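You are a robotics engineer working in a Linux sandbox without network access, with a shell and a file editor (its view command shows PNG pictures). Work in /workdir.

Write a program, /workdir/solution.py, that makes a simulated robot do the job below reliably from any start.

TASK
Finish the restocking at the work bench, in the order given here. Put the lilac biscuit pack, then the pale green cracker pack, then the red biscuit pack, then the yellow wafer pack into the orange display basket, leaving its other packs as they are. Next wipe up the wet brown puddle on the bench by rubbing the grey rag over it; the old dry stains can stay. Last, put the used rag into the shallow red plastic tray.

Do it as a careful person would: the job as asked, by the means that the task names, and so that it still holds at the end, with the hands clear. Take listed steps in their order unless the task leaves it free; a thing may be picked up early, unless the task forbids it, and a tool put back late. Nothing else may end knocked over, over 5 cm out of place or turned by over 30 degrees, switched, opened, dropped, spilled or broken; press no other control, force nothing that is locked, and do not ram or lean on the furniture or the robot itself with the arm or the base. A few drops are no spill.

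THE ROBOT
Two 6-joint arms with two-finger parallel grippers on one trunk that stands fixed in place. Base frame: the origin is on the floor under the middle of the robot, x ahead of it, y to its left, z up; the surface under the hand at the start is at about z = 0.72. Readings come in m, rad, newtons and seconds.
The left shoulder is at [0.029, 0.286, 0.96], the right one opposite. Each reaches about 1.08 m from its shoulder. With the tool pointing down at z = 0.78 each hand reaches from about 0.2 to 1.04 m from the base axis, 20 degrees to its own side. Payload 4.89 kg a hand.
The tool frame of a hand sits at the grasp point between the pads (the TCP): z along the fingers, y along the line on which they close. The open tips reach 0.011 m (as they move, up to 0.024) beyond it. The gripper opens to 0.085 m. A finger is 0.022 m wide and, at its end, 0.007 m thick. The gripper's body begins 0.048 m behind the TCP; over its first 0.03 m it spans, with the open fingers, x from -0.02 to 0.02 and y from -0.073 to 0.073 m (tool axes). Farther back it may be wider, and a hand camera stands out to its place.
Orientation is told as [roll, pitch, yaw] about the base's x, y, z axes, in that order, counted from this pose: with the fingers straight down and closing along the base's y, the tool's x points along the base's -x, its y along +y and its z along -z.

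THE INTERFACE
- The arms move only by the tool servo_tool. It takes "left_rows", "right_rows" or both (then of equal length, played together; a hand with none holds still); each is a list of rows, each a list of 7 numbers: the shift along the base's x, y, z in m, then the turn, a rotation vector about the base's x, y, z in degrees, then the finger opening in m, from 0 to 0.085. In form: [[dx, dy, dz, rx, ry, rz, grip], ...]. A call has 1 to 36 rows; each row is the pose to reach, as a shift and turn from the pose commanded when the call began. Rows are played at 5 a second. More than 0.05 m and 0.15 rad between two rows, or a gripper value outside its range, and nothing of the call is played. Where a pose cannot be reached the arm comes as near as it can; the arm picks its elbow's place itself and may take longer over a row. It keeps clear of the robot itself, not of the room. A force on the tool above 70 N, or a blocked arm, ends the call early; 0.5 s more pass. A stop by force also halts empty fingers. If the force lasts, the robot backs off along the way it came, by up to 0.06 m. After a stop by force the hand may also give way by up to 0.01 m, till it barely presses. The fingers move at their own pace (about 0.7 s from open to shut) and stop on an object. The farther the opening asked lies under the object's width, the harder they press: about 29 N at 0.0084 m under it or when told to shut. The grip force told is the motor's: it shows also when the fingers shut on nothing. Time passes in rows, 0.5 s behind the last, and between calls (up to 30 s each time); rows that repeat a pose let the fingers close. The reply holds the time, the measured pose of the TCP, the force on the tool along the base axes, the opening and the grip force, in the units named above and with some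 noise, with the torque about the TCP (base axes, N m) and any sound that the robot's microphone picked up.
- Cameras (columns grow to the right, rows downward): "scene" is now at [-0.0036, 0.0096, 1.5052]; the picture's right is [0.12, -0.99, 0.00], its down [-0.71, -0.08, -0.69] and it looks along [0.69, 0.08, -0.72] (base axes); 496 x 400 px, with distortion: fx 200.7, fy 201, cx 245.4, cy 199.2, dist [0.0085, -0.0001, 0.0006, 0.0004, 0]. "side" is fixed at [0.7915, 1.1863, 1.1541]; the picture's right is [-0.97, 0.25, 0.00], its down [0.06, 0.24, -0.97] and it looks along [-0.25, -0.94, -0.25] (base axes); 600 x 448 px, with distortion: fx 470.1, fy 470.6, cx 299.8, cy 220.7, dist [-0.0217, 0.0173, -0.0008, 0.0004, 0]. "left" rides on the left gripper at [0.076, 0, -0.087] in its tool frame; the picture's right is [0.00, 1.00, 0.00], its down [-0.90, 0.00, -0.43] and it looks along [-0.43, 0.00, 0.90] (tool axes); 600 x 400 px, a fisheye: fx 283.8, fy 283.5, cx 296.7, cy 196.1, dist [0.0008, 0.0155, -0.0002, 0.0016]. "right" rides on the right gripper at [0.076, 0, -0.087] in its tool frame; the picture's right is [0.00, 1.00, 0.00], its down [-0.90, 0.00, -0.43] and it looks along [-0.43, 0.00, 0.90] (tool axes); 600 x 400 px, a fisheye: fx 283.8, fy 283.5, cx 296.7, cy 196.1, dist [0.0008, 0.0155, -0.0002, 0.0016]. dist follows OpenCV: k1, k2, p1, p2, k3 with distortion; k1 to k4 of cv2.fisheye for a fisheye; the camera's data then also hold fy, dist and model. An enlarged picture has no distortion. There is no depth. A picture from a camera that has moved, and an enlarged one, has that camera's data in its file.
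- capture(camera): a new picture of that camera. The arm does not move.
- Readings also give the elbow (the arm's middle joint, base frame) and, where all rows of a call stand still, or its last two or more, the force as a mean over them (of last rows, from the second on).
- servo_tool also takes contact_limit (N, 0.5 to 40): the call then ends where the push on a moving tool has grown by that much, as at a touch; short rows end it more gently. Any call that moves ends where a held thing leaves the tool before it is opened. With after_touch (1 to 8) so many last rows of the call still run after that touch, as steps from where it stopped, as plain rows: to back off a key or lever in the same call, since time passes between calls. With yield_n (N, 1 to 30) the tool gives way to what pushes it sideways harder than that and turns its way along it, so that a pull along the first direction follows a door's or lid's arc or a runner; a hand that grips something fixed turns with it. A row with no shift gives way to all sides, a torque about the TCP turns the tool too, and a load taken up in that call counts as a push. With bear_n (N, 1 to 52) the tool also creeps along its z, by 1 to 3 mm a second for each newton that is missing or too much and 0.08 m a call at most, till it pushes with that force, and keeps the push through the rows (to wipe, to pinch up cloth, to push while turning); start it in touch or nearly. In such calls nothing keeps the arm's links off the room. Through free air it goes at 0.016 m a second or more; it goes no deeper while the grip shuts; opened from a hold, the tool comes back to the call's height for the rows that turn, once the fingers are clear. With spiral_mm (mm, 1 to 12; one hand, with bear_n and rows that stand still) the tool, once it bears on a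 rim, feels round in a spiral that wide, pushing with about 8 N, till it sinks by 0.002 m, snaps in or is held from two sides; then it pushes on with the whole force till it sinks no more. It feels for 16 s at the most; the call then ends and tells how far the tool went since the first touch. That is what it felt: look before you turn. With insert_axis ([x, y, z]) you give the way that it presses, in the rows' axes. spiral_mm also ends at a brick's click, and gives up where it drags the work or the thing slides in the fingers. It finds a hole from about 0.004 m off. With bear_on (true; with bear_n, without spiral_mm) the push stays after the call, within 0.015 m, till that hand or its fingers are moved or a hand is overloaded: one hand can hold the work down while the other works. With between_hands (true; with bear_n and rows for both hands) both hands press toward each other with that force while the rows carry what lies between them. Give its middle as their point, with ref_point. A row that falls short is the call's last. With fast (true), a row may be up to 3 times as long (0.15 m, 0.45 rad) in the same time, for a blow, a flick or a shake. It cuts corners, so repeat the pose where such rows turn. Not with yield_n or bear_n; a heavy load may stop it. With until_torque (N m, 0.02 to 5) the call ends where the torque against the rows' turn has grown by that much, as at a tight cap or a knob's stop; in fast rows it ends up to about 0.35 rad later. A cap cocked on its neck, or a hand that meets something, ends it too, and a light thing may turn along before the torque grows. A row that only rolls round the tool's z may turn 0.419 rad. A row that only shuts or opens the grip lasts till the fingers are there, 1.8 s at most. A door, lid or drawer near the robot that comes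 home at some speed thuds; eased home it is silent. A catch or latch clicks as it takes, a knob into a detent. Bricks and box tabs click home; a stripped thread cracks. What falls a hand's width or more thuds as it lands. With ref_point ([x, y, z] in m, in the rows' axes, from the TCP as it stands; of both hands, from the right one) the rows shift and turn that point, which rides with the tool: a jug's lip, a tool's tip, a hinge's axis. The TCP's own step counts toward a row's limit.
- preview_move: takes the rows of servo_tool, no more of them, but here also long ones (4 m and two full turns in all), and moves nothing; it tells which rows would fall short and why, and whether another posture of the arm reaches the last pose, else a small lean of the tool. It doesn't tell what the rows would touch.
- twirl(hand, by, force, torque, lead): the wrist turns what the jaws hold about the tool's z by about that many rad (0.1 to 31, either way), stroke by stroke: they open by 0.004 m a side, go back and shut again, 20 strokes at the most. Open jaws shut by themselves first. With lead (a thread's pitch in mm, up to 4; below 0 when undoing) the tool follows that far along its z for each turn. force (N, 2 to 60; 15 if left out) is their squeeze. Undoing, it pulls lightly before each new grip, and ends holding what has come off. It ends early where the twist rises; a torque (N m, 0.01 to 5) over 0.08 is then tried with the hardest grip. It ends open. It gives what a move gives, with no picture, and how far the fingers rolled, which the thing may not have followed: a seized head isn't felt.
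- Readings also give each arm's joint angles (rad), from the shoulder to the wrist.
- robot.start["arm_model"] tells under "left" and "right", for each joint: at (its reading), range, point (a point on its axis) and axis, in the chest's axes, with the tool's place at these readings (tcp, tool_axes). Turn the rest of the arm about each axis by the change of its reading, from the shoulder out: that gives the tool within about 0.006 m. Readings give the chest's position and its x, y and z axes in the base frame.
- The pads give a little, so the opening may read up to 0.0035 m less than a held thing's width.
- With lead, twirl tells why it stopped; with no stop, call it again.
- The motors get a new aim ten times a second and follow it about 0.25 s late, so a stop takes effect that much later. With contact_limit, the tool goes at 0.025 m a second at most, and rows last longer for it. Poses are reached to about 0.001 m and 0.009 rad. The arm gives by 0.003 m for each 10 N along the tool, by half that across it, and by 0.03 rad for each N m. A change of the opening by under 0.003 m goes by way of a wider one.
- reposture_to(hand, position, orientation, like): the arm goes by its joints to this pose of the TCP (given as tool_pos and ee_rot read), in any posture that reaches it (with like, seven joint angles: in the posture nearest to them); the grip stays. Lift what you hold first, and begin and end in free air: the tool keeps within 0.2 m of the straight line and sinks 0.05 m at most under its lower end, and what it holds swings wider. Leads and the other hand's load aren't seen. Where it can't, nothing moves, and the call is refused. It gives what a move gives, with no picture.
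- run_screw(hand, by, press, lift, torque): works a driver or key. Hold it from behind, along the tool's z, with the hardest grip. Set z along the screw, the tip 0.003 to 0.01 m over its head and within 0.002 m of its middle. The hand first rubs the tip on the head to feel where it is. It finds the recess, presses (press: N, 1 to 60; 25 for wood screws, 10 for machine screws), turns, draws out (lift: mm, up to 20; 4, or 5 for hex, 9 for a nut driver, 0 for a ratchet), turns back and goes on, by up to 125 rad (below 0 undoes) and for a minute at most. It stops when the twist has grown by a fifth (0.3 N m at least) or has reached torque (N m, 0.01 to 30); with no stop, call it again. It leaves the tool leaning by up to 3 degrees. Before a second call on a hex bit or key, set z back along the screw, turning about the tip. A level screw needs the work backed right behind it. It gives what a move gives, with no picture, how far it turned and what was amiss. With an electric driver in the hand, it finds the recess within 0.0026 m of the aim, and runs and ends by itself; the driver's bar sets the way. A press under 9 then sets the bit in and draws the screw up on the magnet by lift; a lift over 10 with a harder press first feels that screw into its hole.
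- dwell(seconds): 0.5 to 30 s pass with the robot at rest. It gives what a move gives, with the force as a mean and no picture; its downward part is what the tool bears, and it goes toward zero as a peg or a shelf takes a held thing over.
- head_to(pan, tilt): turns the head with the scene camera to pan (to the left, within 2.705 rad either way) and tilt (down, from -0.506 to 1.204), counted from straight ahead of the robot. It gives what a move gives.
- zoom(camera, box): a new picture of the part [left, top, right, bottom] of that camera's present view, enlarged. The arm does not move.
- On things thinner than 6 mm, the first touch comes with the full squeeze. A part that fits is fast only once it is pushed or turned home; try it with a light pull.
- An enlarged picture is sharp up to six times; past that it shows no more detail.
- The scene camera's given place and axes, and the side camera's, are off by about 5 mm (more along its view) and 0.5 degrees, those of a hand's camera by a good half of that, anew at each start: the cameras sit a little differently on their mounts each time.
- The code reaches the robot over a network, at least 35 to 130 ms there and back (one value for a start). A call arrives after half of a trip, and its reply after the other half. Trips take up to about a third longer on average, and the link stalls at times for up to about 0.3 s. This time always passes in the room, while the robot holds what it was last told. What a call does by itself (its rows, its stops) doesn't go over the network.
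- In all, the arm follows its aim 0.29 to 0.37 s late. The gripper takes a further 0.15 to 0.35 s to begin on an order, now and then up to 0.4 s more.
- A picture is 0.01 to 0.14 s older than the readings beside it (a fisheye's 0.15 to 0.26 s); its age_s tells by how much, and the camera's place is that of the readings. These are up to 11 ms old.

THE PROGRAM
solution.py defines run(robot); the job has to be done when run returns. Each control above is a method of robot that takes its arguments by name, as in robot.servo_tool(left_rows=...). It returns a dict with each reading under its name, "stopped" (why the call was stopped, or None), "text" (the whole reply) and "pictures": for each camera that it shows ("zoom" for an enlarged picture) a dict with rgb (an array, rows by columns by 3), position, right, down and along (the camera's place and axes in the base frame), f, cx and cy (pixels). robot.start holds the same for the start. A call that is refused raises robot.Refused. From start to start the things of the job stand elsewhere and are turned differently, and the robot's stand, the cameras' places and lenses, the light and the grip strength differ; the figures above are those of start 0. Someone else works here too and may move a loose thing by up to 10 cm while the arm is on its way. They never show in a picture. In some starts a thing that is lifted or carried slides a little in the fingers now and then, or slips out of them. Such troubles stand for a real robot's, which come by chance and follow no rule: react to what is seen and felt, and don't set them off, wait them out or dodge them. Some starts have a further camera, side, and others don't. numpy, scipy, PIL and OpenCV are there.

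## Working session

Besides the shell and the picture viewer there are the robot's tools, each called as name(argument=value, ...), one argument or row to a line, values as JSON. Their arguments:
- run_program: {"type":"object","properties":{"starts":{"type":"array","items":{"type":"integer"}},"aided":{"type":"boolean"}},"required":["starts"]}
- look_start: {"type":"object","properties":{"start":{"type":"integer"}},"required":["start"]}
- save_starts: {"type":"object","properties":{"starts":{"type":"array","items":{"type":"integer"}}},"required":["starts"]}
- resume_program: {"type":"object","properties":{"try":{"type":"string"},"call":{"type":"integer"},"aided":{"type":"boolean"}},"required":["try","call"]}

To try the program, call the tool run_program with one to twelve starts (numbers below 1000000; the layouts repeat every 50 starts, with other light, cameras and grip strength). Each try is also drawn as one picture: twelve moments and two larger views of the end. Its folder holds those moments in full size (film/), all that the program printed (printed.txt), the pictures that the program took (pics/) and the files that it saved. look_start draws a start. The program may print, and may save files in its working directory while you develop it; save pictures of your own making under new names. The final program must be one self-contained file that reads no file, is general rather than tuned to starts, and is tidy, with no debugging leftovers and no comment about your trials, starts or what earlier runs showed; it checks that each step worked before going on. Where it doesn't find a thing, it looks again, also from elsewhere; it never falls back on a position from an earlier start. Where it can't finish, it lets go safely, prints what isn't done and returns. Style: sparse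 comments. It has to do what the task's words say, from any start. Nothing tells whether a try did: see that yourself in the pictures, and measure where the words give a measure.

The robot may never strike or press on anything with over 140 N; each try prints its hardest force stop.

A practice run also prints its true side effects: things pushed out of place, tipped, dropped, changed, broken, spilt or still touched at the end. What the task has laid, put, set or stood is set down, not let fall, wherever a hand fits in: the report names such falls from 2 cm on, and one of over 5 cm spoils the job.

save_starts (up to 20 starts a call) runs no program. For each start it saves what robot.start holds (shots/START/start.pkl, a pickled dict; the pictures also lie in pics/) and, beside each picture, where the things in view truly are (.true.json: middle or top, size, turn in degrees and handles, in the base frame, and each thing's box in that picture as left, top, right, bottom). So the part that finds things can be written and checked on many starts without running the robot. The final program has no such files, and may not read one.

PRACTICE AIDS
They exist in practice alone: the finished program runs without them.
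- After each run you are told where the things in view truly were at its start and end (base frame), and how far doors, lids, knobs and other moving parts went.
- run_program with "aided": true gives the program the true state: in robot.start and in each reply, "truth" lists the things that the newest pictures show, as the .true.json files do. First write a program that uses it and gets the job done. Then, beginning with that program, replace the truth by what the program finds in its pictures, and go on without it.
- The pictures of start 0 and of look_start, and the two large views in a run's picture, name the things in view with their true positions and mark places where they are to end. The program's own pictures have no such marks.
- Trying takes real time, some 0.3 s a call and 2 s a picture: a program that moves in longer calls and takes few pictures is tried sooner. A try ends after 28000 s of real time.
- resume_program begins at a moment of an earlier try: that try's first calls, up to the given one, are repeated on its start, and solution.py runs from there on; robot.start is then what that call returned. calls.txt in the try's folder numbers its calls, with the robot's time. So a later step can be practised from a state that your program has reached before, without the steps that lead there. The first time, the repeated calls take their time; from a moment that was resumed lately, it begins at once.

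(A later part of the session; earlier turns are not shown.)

```bash
cd /workdir; cat dev/p1_vision.py
```

```text
"""Put four packs into the display basket, wipe up the puddle, and lay the rag in the tray."""
import copy
from collections import namedtuple
from functools import cached_property

import cv2
import numpy as np
from scipy import ndimage
from scipy.spatial.transform import Rotation

Kind = namedtuple("Kind", "name colour length width height")
PACKS = (
    Kind("lilac biscuit pack", "lilac", 0.092, 0.068, 0.011),
    Kind("pale green cracker pack", "green", 0.092, 0.068, 0.011),
    Kind("red biscuit pack", "red", 0.120, 0.055, 0.013),
    Kind("yellow wafer pack", "yellow", 0.120, 0.055, 0.009),
)
TRAY = Kind("red tray", "red", 0.270, 0.170, 0.028)

BENCH_Z = 0.72
FLOOR_Z = BENCH_Z + 0.006
RIM_Z = BENCH_Z + 0.164
LIP_Z = BENCH_Z + 0.074
STOCK_Z = FLOOR_Z + 0.056
CLUTTER_Z = BENCH_Z + 0.09
# Basket frame: x along its length, y toward the high back wall.
RIM_SIDE, RIM_BACK, RIM_FRONT, RIM_CORNER = 0.23, 0.1925, 0.179, 0.062
FLARE = 0.22

SIDE = {"left": 1, "right": -1}
OPEN = 0.085
FINGER_HALF = 0.011
EDGE_BIAS = np.array([0.0014, 0.0, 0.0008])  # the fingers' lit faces blend into a pale bench
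UP = np.array([0.0, 0.0, 1.0])


# ---------------------------------------------------------------- geometry

def wrap(angle, period=2 * np.pi):
    return (angle + period / 2) % period - period / 2


def unit(v):
    return v / (np.linalg.norm(v, axis=-1, keepdims=True) + 1e-12)


def ramp(x, zero, one):
    return np.clip((x - zero) / (one - zero), 0, 1)


def at_height(xy, z):
    xy = np.asarray(xy, float)[..., :2]
    return np.concatenate([xy, np.broadcast_to(z, xy.shape[:-1])[..., None]], -1)


def to_world(pose, xy):
    """Points given in the frame of a planar pose (x, y, yaw), or of each of many poses."""
    pose, xy = np.asarray(pose, float), np.asarray(xy, float)
    x, y, yaw = pose.T[..., None] if pose.ndim > 1 else pose
    c, s = np.cos(yaw), np.sin(yaw)
    return np.stack([x + c * xy[..., 0] - s * xy[..., 1], y + s * xy[..., 0] + c * xy[..., 1]], -1)


def to_local(pose, points):
    dx, dy = points[..., 0] - pose[0], points[..., 1] - pose[1]
    c, s = np.cos(pose[2]), np.sin(pose[2])
    return np.stack([c * dx + s * dy, c * dy - s * dx], -1)


def corner_distance(a, b):
    """Signed distance to the region where a <= 0 and b <= 0."""
    return np.hypot(np.maximum(a, 0), np.maximum(b, 0)) + np.minimum(np.maximum(a, b), 0)


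def outline_distance(kind, pose, points):
    local = np.abs(to_local(pose, points))
    return corner_distance(local[..., 0] - kind.length / 2, local[..., 1] - kind.width / 2)


def tray_push(tray, points):
    """Distance of points from the tray, and the directions that lead away from it."""
    gap = outline_distance(TRAY, tray, points)
    slope = [outline_distance(TRAY, tray, points + step) - gap for step in 0.001 * np.eye(2)]
    return gap, unit(np.stack(slope, -1))


def tool_axes(rpy):
    return Rotation.from_euler("xyz", rpy).as_matrix() * [-1, 1, -1]


def tip_reach(opening):
    """How far the finger tips stand beyond the TCP."""
    return np.sqrt(0.0572 ** 2 - (opening / 2 - 0.0055) ** 2) - 0.0326


def maximise(score, start, span, rounds=4, steps=7):
    """Coarse-to-fine grid search; score takes an array of trials."""
    best, span = np.array(start, float), np.array(span, float)
    offsets = np.stack(np.meshgrid(*[np.linspace(-1, 1, steps)] * len(best)), -1)
    offsets = offsets.reshape(-1, len(best))
    for _ in range(rounds):
        trials = best + offsets * span
        values = score(trials)
        best, span = trials[values.argmax()], span * 0.45
    return best, float(values.max())


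def sample(image, uv, border=cv2.BORDER_CONSTANT):
    flat = uv.reshape(len(uv) if uv.ndim > 2 else 1, -1, 2).astype(np.float32)
    values = cv2.remap(np.asarray(image, np.float32), flat, None, cv2.INTER_LINEAR,
                       borderMode=border)
    return values.reshape(uv.shape[:-1] + image.shape[2:])


def blur(image, sigma):
    return cv2.GaussianBlur(np.asarray(image, np.float32), (0, 0), sigma)


class Grid:
    """A top-down raster; rows run along x and columns along y."""

    def __init__(self, centre, half, cell):
        self.cell = cell
        self.origin = np.asarray(centre[:2], float) - half
        self.shape = tuple(int(2 * h / cell) + 1 for h in np.broadcast_to(half, 2))
        self.xy = self.origin + cell * np.moveaxis(np.indices(self.shape), 0, -1)

    def read(self, values, points):
        cells = (points[..., :2] - self.origin) / self.cell
        return sample(values, cells[..., ::-1], cv2.BORDER_REPLICATE)

    def area(self, mask):
        return float(mask.sum()) * self.cell ** 2

    def distance(self, mask):
        """Signed distance to a mask, negative inside it."""
        outside, inside = (np.minimum(cv2.distanceTransform(m.astype(np.uint8), cv2.DIST_L2, 5), 1e4)
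                           for m in (~mask, mask))
        return np.where(mask, 0.5 - inside, outside - 0.5) * self.cell

    def grown(self, mask, radius):
        return self.distance(mask) < radius

    def closed(self, mask, radius):
        return self.grown(self.grown(mask, radius), -radius)

    def opened(self, mask, radius):
        return self.grown(self.grown(mask, -radius), radius)

    def blobs(self, mask, least, most=np.inf):
        labels, _ = ndimage.label(mask)
        areas = np.bincount(labels.ravel()) * self.cell ** 2
        return [labels == i for i in np.argsort(-areas) if i and least <= areas[i] <= most]

    def large(self, mask, least):
        return np.any([np.zeros_like(mask), *self.blobs(mask, least)], 0)

    def hull(self, mask):
        filled = np.zeros(self.shape, np.uint8)
        if mask.any():
            cv2.fillConvexPoly(filled, cv2.convexHull(cv2.findNonZero(mask.astype(np.uint8))), 1)
        return filled > 0

    def rectangle(self, mask):
        """Pose of the smallest rectangle round a mask, with yaw along its longer side."""
        (x, y), (a, b), angle = cv2.minAreaRect((self.xy[mask] * 1000).astype(np.float32))
        return np.array([x / 1000, y / 1000, np.radians(angle if a >= b else angle + 90)])


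WORKSPACE = Grid((0.68, 0.0), (0.52, 0.85), 0.0025)
BASKET_FLOOR = Grid((0.0, 0.0), (0.24, 0.20), 0.002)


# ---------------------------------------------------------------- pictures

def project(picture, points):
    rays = points - picture["position"]
    x, y, z = (rays @ np.asarray(picture[axis]) for axis in ("right", "down", "along"))
    k, model = picture.get("dist"), picture.get("model")
    if model == "fisheye":
        radius = np.hypot(x, y) + 1e-12
        angle = np.arctan2(radius, z)
        a2 = np.minimum(angle ** 2, 2.0)
        scale = angle * (1 + a2 * (k[0] + a2 * (k[1] + a2 * (k[2] + a2 * k[3])))) / radius
        u, v = x * scale, y * scale
    else:
        u, v = x / np.maximum(z, 1e-3), y / np.maximum(z, 1e-3)
        if k is not None:
            r2 = np.minimum(u * u + v * v, 4.0)
            scale = 1 + r2 * (k[0] + r2 * (k[1] + r2 * k[4])) + 2 * (k[2] * v + k[3] * u)
            u, v = u * scale + k[3] * r2, v * scale + k[2] * r2
    return np.stack([picture["f"] * u + picture["cx"],
                     picture.get("fy", picture["f"]) * v + picture["cy"]], -1)


class View:
    """A picture whose colours are taken relative to the bench top's, with the robot masked out."""

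    def __init__(self, picture, robot_spheres):
        self.picture = picture
        raw = picture["rgb"].astype(np.float32)
        self.clear = self._clear_of(robot_spheres) & (raw.max(2) > 8)
        spots = at_height(Grid((0.56, 0.0), (0.26, 0.5), 0.01).xy, BENCH_Z)
        colours = self.at(raw, spots)[self.at(self.clear, spots) > 0.99]
        colours = colours[(colours.min(1) > 0.6 * colours.max(1)) & (colours.max(1) > 90)]
        self.white = np.median(colours if len(colours) > 30 else raw.reshape(-1, 3), 0) + 1e-3
        self.glare = raw.max(2) > 252
        self.rgb = blur(raw, 0.7) / self.white
        hue, self.sat, self.value = cv2.split(cv2.cvtColor(self.rgb, cv2.COLOR_RGB2HSV))
        self.hue = np.where(hue > 300, hue - 360, hue)

    def _clear_of(self, spheres):
        picture = self.picture
        hidden = np.zeros(picture["rgb"].shape[:2], np.uint8)
        turns = np.linspace(0, 2 * np.pi, 16, endpoint=False)[:, None]
        for *centre, radius in spheres:
            ray = centre - np.asarray(picture["position"])
            if ray @ picture["along"] > 1.5 * radius:
                a = unit(np.cross(ray, picture["down"]))
                ring = centre + radius * (np.cos(turns) * a + np.sin(turns) * unit(np.cross(ray, a)))
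                cv2.fillConvexPoly(hidden, project(picture, ring).clip(-2e4, 2e4).astype(np.int32), 1)
        return hidden == 0

    def at(self, image, points):
        return sample(image, project(self.picture, points))

    def top_down(self, image, grid, z=BENCH_Z):
        return self.at(image, at_height(grid.xy, z))

    def seen(self, grid, z=BENCH_Z):
        return self.top_down(self.clear, grid, z) > 0.99

    def hue_near(self, middle, half, fade=4):
        return ramp(np.abs(self.hue - middle), half + fade, half)

    def likeness(self, colour):
        """How much each pixel looks like a colour, from 0 to 1."""
        sat, value = self.sat, self.value
        if colour == "lilac":
            return self.hue_near(248, 32, 15) * ramp(sat, 0.04, 0.11) * ramp(sat, 0.45, 0.35) \
                * ramp(value, 0.4, 0.55)
        if colour == "green":
            return self.hue_near(135, 35, 20) * ramp(sat, 0.04, 0.11) * ramp(sat, 0.36, 0.28) \
                * ramp(value, 0.35, 0.5)
        if colour == "red":
            return self.hue_near(-4, 16) * ramp(sat, 0.15, 0.5) * ramp(value, 0.15, 0.25)
        if colour == "yellow":
            return self.hue_near(61, 11) * ramp(sat, 0.12, 0.5) * ramp(value, 0.45, 0.6)
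        if colour == "orange":
            return self.hue_near(39, 8) * ramp(sat, 0.25, 0.6) * ramp(value, 0.25, 0.4)
        if colour == "brown":
            return self.hue_near(31, 8) * ramp(sat, 0.1, 0.45) * ramp(value, 0.25, 0.35)
        return ramp(sat, 0.16, 0.1) * ramp(value, 0.62, 0.78)

    @cached_property
    def bare(self):
        """The part of the workspace where bare bench top shows."""
        pale = (self.top_down(self.likeness("bench"), WORKSPACE) > 0.5) & self.seen(WORKSPACE)
        return WORKSPACE.large(WORKSPACE.opened(pale, 0.008), 0.03)

    @cached_property
    def bench(self):
        """The bench top in view, with all that lies on it."""
        return WORKSPACE.hull(self.bare) & self.seen(WORKSPACE)


def mount_error(view, tcp, axes, opening):
    """Offset of a hand camera in tool axes, told by where its open fingers show, and the fit."""
    tip, inner, step = tip_reach(opening), opening / 2, 0.0007
    edges = [((FINGER_HALF, inner + t, tip), (0, 0, 1.5)) for t in np.linspace(0.0015, 0.005, 6)]
    edges += [((t, inner, tip), (0, -1, 0.5)) for t in np.linspace(-0.008, 0.008, 5)]
    edges += [((-FINGER_HALF, inner, tip - t), (-1, -0.7, 0)) for t in np.linspace(0.004, 0.026, 5)]
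    points, normals = (np.vstack([part, part * [1, -1, 1]]) @ axes.T
                       for part in np.array(edges).transpose(1, 0, 2))
    light = ramp(view.value, 0.2, 0.9)

    def contrast(offsets, spread):
        middle = tcp + points - (offsets @ axes.T)[:, None]
        return (view.at(light, middle + spread * normals)
                - view.at(light, middle - spread * normals)).mean(1)

    offset, _ = maximise(lambda o: contrast(o, step) + contrast(o, 2.5 * step) / 2,
                         [0, 0, 0], [0.009] * 3, steps=13)
    return offset - EDGE_BIAS, float(contrast(offset[None], 2.5 * step)[0])


# ---------------------------------------------------------------- finding things

def fit_outline(view, likeness, kind, pose, z):
    """Fit a rectangle of known size; returns its pose and the contrast along its edge."""
    half = np.array([kind.length, kind.width]) / 2
    along = np.linspace(-0.85, 0.85, 12)
    normals = np.repeat([[1, 0], [-1, 0], [0, 1], [0, -1]], len(along), 0)
    edge = (normals + np.tile(along, 4)[:, None] * np.abs(normals[:, ::-1])) * half

    def contrast(poses, spread):
        inside, outside = (view.at(likeness, at_height(to_world(poses, edge + s * normals), z))
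                           for s in (-spread, spread))
        return (inside - outside).mean(1)

    pose, _ = maximise(lambda p: sum(contrast(p, s) for s in (0.001, 0.003, 0.007)),
                       pose, [0.015, 0.015, 0.12], rounds=5)
    return pose, float(contrast(pose[None], 0.007)[0])


def find_rectangle(view, kind, least=0.5, exclude=None):
    """Pose of the pack or tray of this kind on the bench, or None."""
    z = BENCH_Z + kind.height * (0.85 if kind is TRAY else 0.6)
    likeness = view.likeness(kind.colour)
    mask = (view.top_down(likeness, WORKSPACE, z) > 0.5) & view.seen(WORKSPACE, z)
    mask = WORKSPACE.opened(ndimage.binary_fill_holes(WORKSPACE.closed(mask, 0.004)), 0.006)
    near_bench = WORKSPACE.grown(view.bench, 0.03)
    area = kind.length * kind.width
    fits = [fit_outline(view, likeness, kind, WORKSPACE.rectangle(blob), z)
            for blob in WORKSPACE.blobs(mask, 0.45 * area, 1.8 * area)
            if near_bench[blob].mean() > 0.15]
    fits = [fit for fit in fits if fit[1] > least and not (exclude and exclude(fit[0]))]
    return max(fits, key=lambda fit: fit[1])[0] if fits else None


def rim_outline():
    """Points on the outer edge of the basket's rim: places, outward normals, heights."""
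    half = [(x, RIM_BACK, 0, 1, RIM_Z) for x in np.linspace(0.01, 0.16, 9)]
    half += [(RIM_SIDE - RIM_CORNER * (1 - np.cos(a)), RIM_BACK - RIM_CORNER * (1 - np.sin(a)),
              np.cos(a), np.sin(a), RIM_Z) for a in np.radians([22, 45, 68])]
    half += [(RIM_SIDE, y, 1, 0, RIM_Z) for y in np.linspace(-0.075, 0.12, 12)]
    half += [(x, -RIM_FRONT, 0, -1, LIP_Z) for x in np.linspace(0.015, 0.14, 5)]
    points = np.vstack([half, np.array(half) * [-1, 1, -1, 1, 1]])
    return points[:, :2], points[:, 2:4], points[:, 4]


def rim_contrast(view, orange, poses, spread):
    """How well the rim is orange and what lies just outside the basket's silhouette is not."""
    edge, normals, z = rim_outline()
    inside, outside = (at_height(to_world(poses, edge + s * normals), z) for s in (-spread, spread))
    flare = FLARE * (z - BENCH_Z)[:, None]
    foot = at_height(to_world(poses, edge + (spread - flare) * normals), BENCH_Z)
    sight = view.picture["position"] - outside
    wall_shows = (sight * unit(outside - inside)).sum(-1) > FLARE * sight[..., 2]
    outside = np.where(wall_shows[..., None], foot, outside)
    return ((view.at(orange, inside) - view.at(orange, outside)) * view.at(view.clear, outside)).mean(1)


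def find_basket(views):
    """Rough pose of the basket from any views, or None."""
    oranges = [view.likeness("orange") for view in views]
    votes = sum(view.top_down(orange, WORKSPACE, LIP_Z) for view, orange in zip(views, oranges))
    votes = ndimage.uniform_filter(votes, int(0.35 / WORKSPACE.cell))
    middle = WORKSPACE.xy[np.unravel_index(votes.argmax(), votes.shape)]

    def score(poses):
        return sum(rim_contrast(view, orange, poses, 0.011) for view, orange in zip(views, oranges))

    places = Grid(middle, 0.15, 0.012).xy.reshape(-1, 2)
    seeds = []
    for yaw in np.radians(np.arange(0, 360, 6)):
        poses = at_height(places, yaw)
        values = score(poses)
        seeds.append((values.max(), poses[values.argmax()]))
    seeds.sort(key=lambda seed: -seed[0])
    pose, value = max((maximise(score, seed, [0.012, 0.012, 0.06], 3) for _, seed in seeds[:6]),
                      key=lambda fit: fit[1])
    return pose if value > 0.3 else None


def refine_basket(view, pose):
    """Pose of the basket from a view above it, and the share of the rim in view that fits."""
    orange = view.likeness("orange")
    pose, _ = maximise(lambda p: rim_contrast(view, orange, p, 0.009), pose, [0.03, 0.03, 0.12], 1, 11)
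    pose, _ = maximise(lambda p: sum(rim_contrast(view, orange, p, s) for s in (0.0015, 0.004)),
                       pose, [0.01, 0.01, 0.04], steps=9)
    edge, normals, z = rim_outline()
    seen = view.at(view.clear, at_height(to_world(pose, edge + 0.005 * normals), z)).mean()
    return pose, float(rim_contrast(view, orange, pose[None], 0.005)[0] / max(seen, 0.3))


def find_stock(view, basket):
    """Where the basket's own packs stand, as a mask on its floor, and what part of that was seen."""
    grid = BASKET_FLOOR
    # Near zero for any blend of the orange lattice and the bench under it.
    purple = view.rgb @ np.float32([1, -2, 1]) / (view.rgb.sum(2) + 0.05)
    inside = (np.abs(grid.xy) < [0.19, 0.14]).all(-1)
    stock, seen = inside.copy(), np.zeros_like(inside)
    # A standing pack hides the floor under it as well as a plane near its top.
    for z in (FLOOR_Z + 0.004, STOCK_Z - 0.018):
        points = at_height(to_world(basket, grid.xy), z)
        clear = (view.at(view.clear, points) > 0.99) & inside
        if not clear.any():
            continue
        tint = view.at(purple, points)
        foreign = grid.large((tint > np.percentile(blur(tint, 3)[clear], 40) + 0.065) & clear, 0.0002)
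        foreign = grid.opened(ndimage.binary_fill_holes(grid.closed(foreign, 0.008)), 0.008)
        stock &= np.any([~clear] + [grid.hull(blob) for blob in grid.blobs(foreign, 0.001)], 0)
        seen |= clear
    return stock, seen


def find_in_basket(view, kind, basket, top):
    """Pose of a pack in the basket's frame, or None."""
    grid = BASKET_FLOOR
    points = at_height(to_world(basket, grid.xy), top)
    inside = (np.abs(grid.xy) < [0.21, 0.16]).all(-1) & (view.at(view.clear, points) > 0.99)
    red, green, blue = np.moveaxis(np.log(view.at(view.rgb, points) + 0.02), -1, 0)
    # The light in the basket is tinged orange, so the colours are judged more loosely.
    mask = {"lilac": (blue - green > 0.0) & (blue + red - 2 * green > 0.08) & (green > -0.9) & (red - green < 0.2),
            "green": (2 * green - red - blue > 0.14) & (green > red) & (green - blue < 0.5),
            "red": (red - green > 0.6) & (green - blue < 0.3 * (red - green)) & (red > -0.75),
            "yellow": (green - blue > 0.55) & (red - green < 0.14)}[kind.colour]
    mask = grid.opened(ndimage.binary_fill_holes(grid.closed(grid.opened(mask & inside, 0.003), 0.008)), 0.012)
    blobs = grid.blobs(mask, 0.4 * kind.length * kind.width)
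    return grid.rectangle(blobs[0]) if blobs else None


def find_puddle(view):
    """Points of the wet puddle: the deepest brown patch that has bare bench round it."""
    grid = WORKSPACE
    brown = view.top_down(view.likeness("brown"), grid)
    bare, bench = view.bare, view.bench
    best, best_area = None, 0.0003
    for blob in grid.blobs(grid.closed((brown > 0.25) & bench, 0.005), 0.0005, 0.03):
        gap = grid.distance(blob)
        deep = grid.area(blob & (brown > 0.6))
        if bare[(gap > 0.008) & (gap < 0.02)].mean() > 0.6 and deep > best_area:
            best, best_area = blob, deep
    return None if best is None else grid.xy[ndimage.binary_fill_holes(best)]


def find_rag(view, tray=None):
    """Points of the rag and a planar pose at which to pinch it, or None."""
    grid, z = WORKSPACE, BENCH_Z + 0.012
    bare, bench = view.bare, view.bench
    if not bare.any():
        return None
    value, sat = view.top_down(view.value, grid, z), view.top_down(view.sat, grid, z)
    neutral = (sat < 0.1) | (sat < 0.25) & (view.top_down(view.hue_near(45, 40), grid, z) > 0.5)
    size = int(0.3 / grid.cell)
    light = (ndimage.uniform_filter(value * bare, size) + 0.01) \
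        / (ndimage.uniform_filter(bare.astype(float), size) + 0.01)
    grey = grid.grown(bench, -0.006) & (value < 0.8 * light) & neutral
    if tray is not None:
        grey |= (outline_distance(TRAY, tray, grid.xy) < -0.004) & view.seen(grid, z) & (sat < 0.3)
    shade = np.log(value + 0.05)
    mottle = np.abs(blur(shade, 1.0) - blur(shade, 3.0))
    best, best_score = None, 0.0
    for blob in grid.blobs(grid.opened(grid.closed(grid.opened(grey, 0.004), 0.008), 0.014), 0.004, 0.09):
        core = grid.grown(ndimage.binary_fill_holes(blob), -0.018)
        # Shadows are smooth, cloth is not.
        score = ramp(np.median(mottle[core]), 0.008, 0.016) * grid.area(core) if core.any() else 0
        if score > best_score:
            best, best_score = (blob, core), score
    if best is None:
        return None
    blob, core = best
    points = grid.xy[blob]
    folds = np.average(grid.xy[core], 0, mottle[core] ** 2)
    long_axis = np.linalg.eigh(np.cov(points.T))[1][:, 1]
    return points, np.array([*folds, np.arctan2(long_axis[1], long_axis[0])])


def find_clutter(view):
    """Bulky things on the bench, which the hand has to keep off."""
    grid = WORKSPACE
    bulky = (view.top_down(view.sat, grid) > 0.2) & view.bench
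    return grid.large(grid.opened(grid.closed(bulky, 0.005), 0.036), 0.008)


def brown_tint(view, grid):
    """How much browner than the bench round it each cell is, and which cells can be judged."""
    rgb = blur(view.top_down(view.rgb, grid), 0.0015 / grid.cell)
    tint = (rgb[..., 0] + rgb[..., 1] - 2 * rgb[..., 2]) / (rgb[..., 0] + rgb[..., 1] + 1e-3)
    seen = grid.grown(view.seen(grid), -0.006) & (rgb.max(2) > 0.4)
    plain = seen & (np.abs(tint) < 0.08)
    for limit in (0.025, 0.015):
        ground = blur(tint * plain, 0.025 / grid.cell) / (blur(plain, 0.025 / grid.cell) + 1e-4)
        plain = seen & (np.abs(tint - ground) < limit)
    return tint - ground, seen


# ---------------------------------------------------------------- the arm's shape

UPPER_ARM, FOREARM, WRIST_LINK, WRIST_OFFSET, HAND_LENGTH = 0.425, 0.392, 0.1, 0.134, 0.242
Posture = namedtuple("Posture", "heading stretch roll wrist knuckle forearm_end elbow across")


def shoulder(hand):
    return np.array([0.06, 0.42 * SIDE[hand], 0.96])


def posture(hand, tcp, axes):
    """The elbow-up posture for one pose of the tool, or for each of many."""
    wrist = tcp - HAND_LENGTH * axes[..., 2]
    x, y, _ = np.moveaxis(wrist - shoulder(hand), -1, 0)
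    heading = np.arctan2(y, x) + SIDE[hand] * np.arcsin(np.minimum(WRIST_OFFSET / np.hypot(x, y), 1))
    left = np.stack([-np.sin(heading), np.cos(heading), 0 * heading], -1)
    link = unit(np.cross(axes[..., 2], left))
    knuckle = wrist - WRIST_LINK * link
    across = SIDE[hand] * left
    span = knuckle + WRIST_OFFSET * across - shoulder(hand)
    stretch = np.linalg.norm(span, axis=-1, keepdims=True)
    along = (stretch ** 2 + UPPER_ARM ** 2 - FOREARM ** 2) / (2 * stretch)
    rise = np.sqrt(np.maximum(UPPER_ARM ** 2 - along ** 2, 0))
    elbow = shoulder(hand) + (along * span + rise * np.cross(span, left)) / stretch
    roll = np.arctan2(-(axes[..., 1] * link).sum(-1), -(axes[..., 0] * link).sum(-1))
    return Posture(heading, stretch[..., 0], roll, wrist, knuckle, shoulder(hand) + span, elbow, across)


def hand_spheres(opening):
    """The gripper with its camera as spheres (x, y, z, radius) in tool axes."""
    inner, tip = opening / 2, tip_reach(opening)
    finger = [(0.005, inner + 0.005, tip - 0.006, 0.0075), (0.005, inner + 0.007, tip - 0.018, 0.009),
              (0.005, inner + 0.007, tip - 0.032, 0.009)]
    finger += list(np.linspace((0.011, inner + 0.0225, tip - 0.053, 0.01), (0.011, 0.06, -0.088, 0.011), 3))
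    spheres = [np.array(finger) * [a, b, 1, 1] for a in (1, -1) for b in (1, -1)]
    spheres.append([(0, 0, -z, 0.04) for z in np.linspace(0.115, HAND_LENGTH, 6)])
    spheres.append([(-0.042, y, -z, 0.019) for y in (-0.008, 0.008) for z in (0.09, 0.11)])
    spheres.append([(0.081, 0, -0.097, 0.02), (0.055, 0, -0.11, 0.013)])
    return np.vstack(spheres)


def arm_spheres(hand, tcp, axes, opening, whole=False):
    """Centres (poses, spheres, 3) and radii of the hand, wrist and forearm, or of the whole arm."""
    local, arm = hand_spheres(opening), posture(hand, tcp, axes)
    links = [(arm.wrist, arm.knuckle, 4, 0.042),
             (arm.knuckle - 0.03 * arm.across, arm.forearm_end + 0.025 * arm.across, 7, 0.044),
             (arm.forearm_end, (arm.forearm_end + arm.elbow) / 2, 6, 0.043)]
    if whole:
        inward = -0.138 * arm.across
        links += [(tcp + axes @ [0, 0.045, -0.062], tcp + axes @ [0, -0.045, -0.062], 7, 0.021),
                  (arm.wrist - 0.03 * axes[..., 2], arm.knuckle, 5, 0.055),
                  (arm.forearm_end, arm.elbow, 14, 0.055),
                  (arm.elbow, arm.elbow + 1.2 * inward, 6, 0.075),
                  (arm.elbow + inward, shoulder(hand) + inward, 14, 0.065)]
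    centres = [tcp[:, None] + local[:, :3] @ axes.transpose(0, 2, 1)]
    centres += [np.linspace(a, b, count, axis=1) for a, b, count, _ in links]
    radii = [local[:, 3]] + [np.full(count, radius) for _, _, count, radius in links]
    return np.concatenate(centres, 1), np.concatenate(radii)


def robot_spheres(readings):
    spheres = []
    for hand in SIDE:
        centres, radii = arm_spheres(hand, np.array([readings[hand + "_tool_pos"]]),
                                     tool_axes([readings[hand + "_ee_rot"]]),
                                     readings[hand + "_gripper_width"], whole=True)
        spheres.append(np.column_stack([centres[0], radii * 1.1 + 0.002]))
    return np.vstack(spheres)
```

```bash
cd /workdir; cat dev/p2_plan.py dev/p9_debug.py
```

```text
# ---------------------------------------------------------------- planning

STRETCH_RANGE = (0.15, 0.810)
ROLL_LIMIT = 2.9
TIP_GAP = 0.0015
RELEASE_GAP = 0.007
TRUNK_FRONT, TRUNK_TOP = 0.18, 0.80
CARRY_Z = RIM_Z + 0.04

# A grip: the tool's lean about its closing line, and its shift along the pack.
Grip = namedtuple("Grip", "lean shift")
Plan = namedtuple("Plan", "hand grip place entry rpy spot top clearance score")


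def grip_pose(kind, grip, bottom, turn):
    """TCP and rotation of the hand, for a pack with the middle of its underside at bottom."""
    lean, shift = np.broadcast_arrays(*grip)
    rotation = turn * Rotation.from_rotvec(lean[..., None] * [0, 1, 0])
    tip = np.stack([shift, 0 * shift, TIP_GAP + FINGER_HALF * np.abs(np.sin(lean))], -1)
    return bottom + turn.apply(tip) + rotation.apply(UP) * tip_reach(kind.width), rotation


def bench_pose(kind, grip, pose):
    """TCP and rotation of the hand, for a pack that lies on the bench."""
    return grip_pose(kind, grip, at_height(pose, BENCH_Z), Rotation.from_rotvec(pose[2] * UP))


def grip_in_hand(view, kind, grip, tcp, rpy):
    """The grip on a held pack as the hand's camera shows it, since the pack may have slid."""
    home, rotation = bench_pose(kind, grip, np.zeros(3))
    turn = rotation * Rotation.from_euler("xyz", rpy).inv()
    moved = copy.copy(view)
    moved.picture = dict(view.picture, position=home + turn.apply(view.picture["position"] - tcp),
                         **{axis: turn.apply(np.array(view.picture[axis])) for axis in ("right", "down", "along")})
    likeness = view.likeness(kind.colour)
    pose, fit = max((fit_outline(moved, likeness, kind, [x, 0, 0], BENCH_Z + 0.6 * kind.height)
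                     for x in (0, -0.025, 0.025)), key=lambda found: round(found[1], 1))
    return Grip(grip.lean, grip.shift - pose[0]) if fit > 0.55 else grip


def approach_opening(kind):
    return min(OPEN, kind.width + 0.022)


def overreach(hand, tcp, axes):
    arm = posture(hand, tcp, axes)
    return np.maximum.reduce([0 * arm.roll, arm.stretch - STRETCH_RANGE[1],
                              STRETCH_RANGE[0] - arm.stretch, 0.1 * (np.abs(arm.roll) - ROLL_LIMIT)])


def wall_distance(basket, points):
    """Distance to the basket's flared walls."""
    x, y = np.moveaxis(to_local(basket, points), -1, 0)
    rise = ramp(points[..., 2], BENCH_Z, RIM_Z)
    corner = 0.025 + 0.015 * rise
    outward = corner_distance(np.abs(x) - 0.187 - 0.021 * rise + corner,
                              np.abs(y) - 0.134 - 0.035 * rise + corner) - corner
    thickness = 0.01 + 0.014 * rise
    top = np.where(y < 0, LIP_Z + (RIM_Z - LIP_Z) * ramp(np.abs(x), 0.11, 0.17), RIM_Z)
    return corner_distance(np.maximum(-outward, outward - thickness), points[..., 2] - top)


class Scene:
    """What is known of the bench and the basket, and the plans that follow from it."""

    def __init__(self):
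        self.basket = None
        self.stock = None
        self.clutter = np.ones(WORKSPACE.shape)
        self.packs = {}
        self.laid = {}
        self.blocked = []
        self.random = np.random.default_rng(0)

    def in_basket(self, point):
        return bool((np.abs(to_local(self.basket, point)) < [0.2, 0.155]).all())

    def support(self, local, margin):
        """Height of what lies in the basket, with the outlines grown by a margin."""
        height = np.full(local.shape[:-1], FLOOR_Z)
        for kind, (spot, top) in self.laid.items():
            height = np.where(outline_distance(kind, spot, local) < margin, np.maximum(height, top), height)
        return height

    def pick_margin(self, hand, kind, grip, pose):
        """Room round the hand as it picks a pack from the bench, for each of many grips."""
        tcp, rotation = bench_pose(kind, grip, pose)
        axes = rotation.as_matrix() * [-1, 1, -1]
        points, radii = arm_spheres(hand, tcp, axes, approach_opening(kind))
        z = points[..., 2]
        gaps = [wall_distance(self.basket, points + rise * UP) - 0.003 for rise in (0, 0.05, 0.1, 0.15)]
        gaps.append(corner_distance(WORKSPACE.read(self.clutter, points), z - CLUTTER_Z))
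        gaps.append(corner_distance(points[..., 0] - TRUNK_FRONT, z - TRUNK_TOP) - 0.01)
        gaps += [corner_distance(outline_distance(other, place, points), z - BENCH_Z - other.height) + 0.008
                 for other, place in self.packs.items() if other is not kind]
        return np.minimum((np.minimum.reduce(gaps) - radii).min(1), 0.02) - 3 * overreach(hand, tcp, axes)

    def pick_options(self, hand, kind, grip):
        """The pack's pose as taken from either end, each with its margin."""
        poses = [self.packs[kind] + turn * UP for turn in (0, np.pi)]
        grip = Grip(*map(np.atleast_1d, grip))
        return [(self.pick_margin(hand, kind, grip, pose), pose) for pose in poses]

    def _judge(self, hand, kind, trials, held):
        x, y, yaw, roll, pitch, lean, shift, back = trials.T
        grip = Grip(lean, shift)
        turn = Rotation.from_euler("xyz", np.column_stack([roll, pitch, yaw + self.basket[2]]))
        bottom = at_height(to_world(self.basket, trials[:, :2]), 0.0)
        tcp, rotation = grip_pose(kind, grip, bottom, turn)
        axes = rotation.as_matrix() * [-1, 1, -1]

        outline = [(a * kind.length / 2, b * kind.width / 2, 0) for a in (-1, -0.5, 0, 0.5, 1) for b in (-1, 0, 1)]
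        pack = bottom[:, None] + np.array(outline) @ turn.as_matrix().transpose(0, 2, 1)
        tips = [(a * FINGER_HALF, b * (kind.width / 2 + 0.01), tip_reach(kind.width))
                for a in (-1, 1) for b in (-1, 1)]
        lowest = np.concatenate([pack, tcp[:, None] + np.array(tips) @ axes.transpose(0, 2, 1)], 1)
        height = (self.support(to_local(self.basket, lowest), 0.007) - lowest[..., 2]).max(1)
        rest = self.support(trials[:, :2], -0.016)
        fall = height - rest

        tcp, pack = tcp + height[:, None] * UP, pack + height[:, None, None] * UP
        points, radii = arm_spheres(hand, tcp, axes, kind.width + RELEASE_GAP)
        points, radii = np.concatenate([points, pack], 1), np.append(radii, np.full(len(outline), 0.002))
        way_out = at_height(back[:, None] * unit((shoulder(hand) - tcp)[:, :2]), CARRY_Z - pack[..., 2].min(1))
        clearance = np.full(len(trials), 0.022)
        for part in (0, 0.25, 0.5, 0.75):
            moved = points + part * way_out[:, None]
            gap = wall_distance(self.basket, moved)
            if part < 0.5:
                beside = BASKET_FLOOR.read(self.stock, to_local(self.basket, moved))
                gap = np.minimum(gap, corner_distance(beside, moved[..., 2] - STOCK_Z))
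            clearance = np.minimum(clearance, (gap - radii).min(1))
        clearance -= 3 * (overreach(hand, tcp, axes) + overreach(hand, tcp + way_out, axes))

        # Far spots are filled first, and the bare floor goes before a pile.
        score = np.minimum(clearance, 0.0105 + 0.3 * clearance) - 0.6 * fall - 3 * np.maximum(fall - 0.01, 0) \
            - 0.3 * (rest - FLOOR_Z) - 0.01 * back + 0.05 * (bottom[:, 0] - self.basket[0])
        if not held:
            margin = np.maximum(*(m for m, _ in self.pick_options(hand, kind, grip)))
            score -= 0.02 * lean ** 2 + 0.2 * np.abs(shift) + 0.5 * (0.02 - margin) \
                + 3 * np.maximum(0.008 - margin, 0)
        return Plan(hand, grip, tcp, tcp + way_out, rotation, trials[:, :3], rest + kind.height, clearance, score)

    def plan(self, hand, kind, grip=None):
        """Search for the roomiest way to lay a pack in the basket, with any grip or a given one."""
        high = np.array([0.14, 0.10, np.pi, 0.28, 0.2, 0.5, 0.28 * kind.length, 0.05])
        low = np.append(-high[:-1], 0)
        if grip is not None:
            low[5:7] = high[5:7] = grip

        def scored(trials):
            score = self._judge(hand, kind, trials, grip is not None).score
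            for spot in self.blocked:
                score -= 0.01 * ((np.linalg.norm(trials[:, :2] - spot[:2], axis=1) < 0.02)
                                 & (np.abs(wrap(trials[:, 2] - spot[2])) < 0.4))
            return score

        pool = self.random.uniform(low, high, (5000, len(high)))
        pool[:, 3:5] *= self.random.uniform(size=(len(pool), 1))
        scores = scored(pool)
        for spread in np.geomspace(0.2, 0.012, 14):
            # The best of each group breed, so that no way of laying the pack dies out early.
            group = np.floor(pool[:, 2] / (np.pi / 4)) + self.support(pool[:, :2], 0.01)
            order = np.argsort(-scores)
            keep = np.concatenate([order[group[order] == s][:2] for s in np.unique(group)] + [order[:12]])
            children = np.repeat(pool[keep], 16, 0)
            children += self.random.normal(size=children.shape) * (high - low) * spread \
                * self.random.uniform(0.2, 1, (len(children), 1))
            children[:, 2] = wrap(children[:, 2])
            children = children.clip(low, high)
            keep = np.unique(keep)
            pool, scores = np.vstack([pool[keep], children]), np.append(scores[keep], scored(children))
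        best = self._judge(hand, kind, pool[[scores.argmax()]], grip is not None)
        return Plan(hand, Grip(best.grip.lean[0], best.grip.shift[0]), best.place[0], best.entry[0],
                    best.rpy.as_euler("xyz")[0], best.spot[0], best.top[0], best.clearance[0], best.score[0])


# ---- debug harness (practice only)
import pickle, time, traceback
_LOG=open('log.txt','w'); _V=[]; _J={}
def _fmt(x):
    if isinstance(x,Kind): return x.colour
    if isinstance(x,Plan): return 'Plan(%s lean%.0f sh%.0f spot%s rpy%s place%s clr%.0f sc%.0f)'%(x.hand,np.degrees(x.grip.lean),x.grip.shift*1000,_fmt(x.spot),_fmt(x.rpy),_fmt(x.place),x.clearance*1000,x.score*1000)
    if isinstance(x,View): return 'V%d'%getattr(x,'n',-1)
    if isinstance(x,np.ndarray): return '['+' '.join('%.3f'%v for v in x.ravel())+']' if x.size<8 else 'arr%s'%(x.shape,)
    if isinstance(x,(float,np.floating)): return '%.4f'%x
    if isinstance(x,(list,tuple)): return '('+','.join(_fmt(v) for v in x)+')'
    if isinstance(x,(str,bool,int,np.bool_)) or x is None: return str(x)
    return '.'
def _say(*a):
    print('%6.1f'%_J['j'].body.readings['clock'] if _J else '',*a,file=_LOG,flush=True)
def _trace(owner,name):
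    f=owner[name] if isinstance(owner,dict) else getattr(owner,name)
    def g(*a,**k):
        try: r=f(*a,**k)
        except Exception as e:
            _say(name,_fmt(a),'RAISED',repr(e)); raise
        _say(name,_fmt(a),'->',_fmt(r)); return r
    if isinstance(owner,dict): owner[name]=g
    else: setattr(owner,name,g)
for _n in 'find_rectangle find_basket refine_basket find_in_basket find_puddle find_rag grip_in_hand mount_error find_tray'.split():
    if _n in globals(): _trace(globals(),_n)
for _c,_ns in ((Scene,'plan'),(Job,'pick lay lower locate take_rag rub lay_rag shift_pack wipe stow_rag survey let_go nudge_pack'),(Body,'reaches grip')):
    for _n in _ns.split():
        if hasattr(_c,_n): _trace(_c,_n)
_play=Body.play
def _p(self,hand,shifts,**o):
    goal=self.tcp(hand)+shifts[-1][:3]
    try: return _play(self,hand,shifts,**o)
    finally:
        r=self.readings; ex=[l[:130] for l in r['text'].split('\n') if not l.startswith(('left','right','clock','chest','head'))]
        _say('  play',hand,len(shifts),o or '',_fmt(self.tcp(hand)),_fmt(self.rpy(hand)),'err%.0f'%(1000*np.linalg.norm(goal-self.tcp(hand))),'F',r[hand+'_ft_force'],'w',self.width(hand),r[hand+'_finger_force'],*ex)
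Body.play=_p
_view=Body.view
def _v(self,camera,picture):
    v=_view(self,camera,picture); v.n=len(_V)
    _V.append((dict(v.picture),{k:x for k,x in self.readings.items() if k.startswith(('left','right','clock','truth'))},camera)); return v
Body.view=_v
_init=Job.__init__
def _i(self,robot):
    _init(self,robot); _J['j']=self
Job.__init__=_i
_run=run
def run(robot):
    t=time.process_time()
    try: _run(robot)
    finally:
        j=_J['j']; _say('cpu',time.process_time()-t,'todo',j.todo)
        pickle.dump(_V,open('views.pkl','wb')); pickle.dump((j.scene.basket,j.scene.stock,j.scene.clutter<0),open('scene.pkl','wb'))
```

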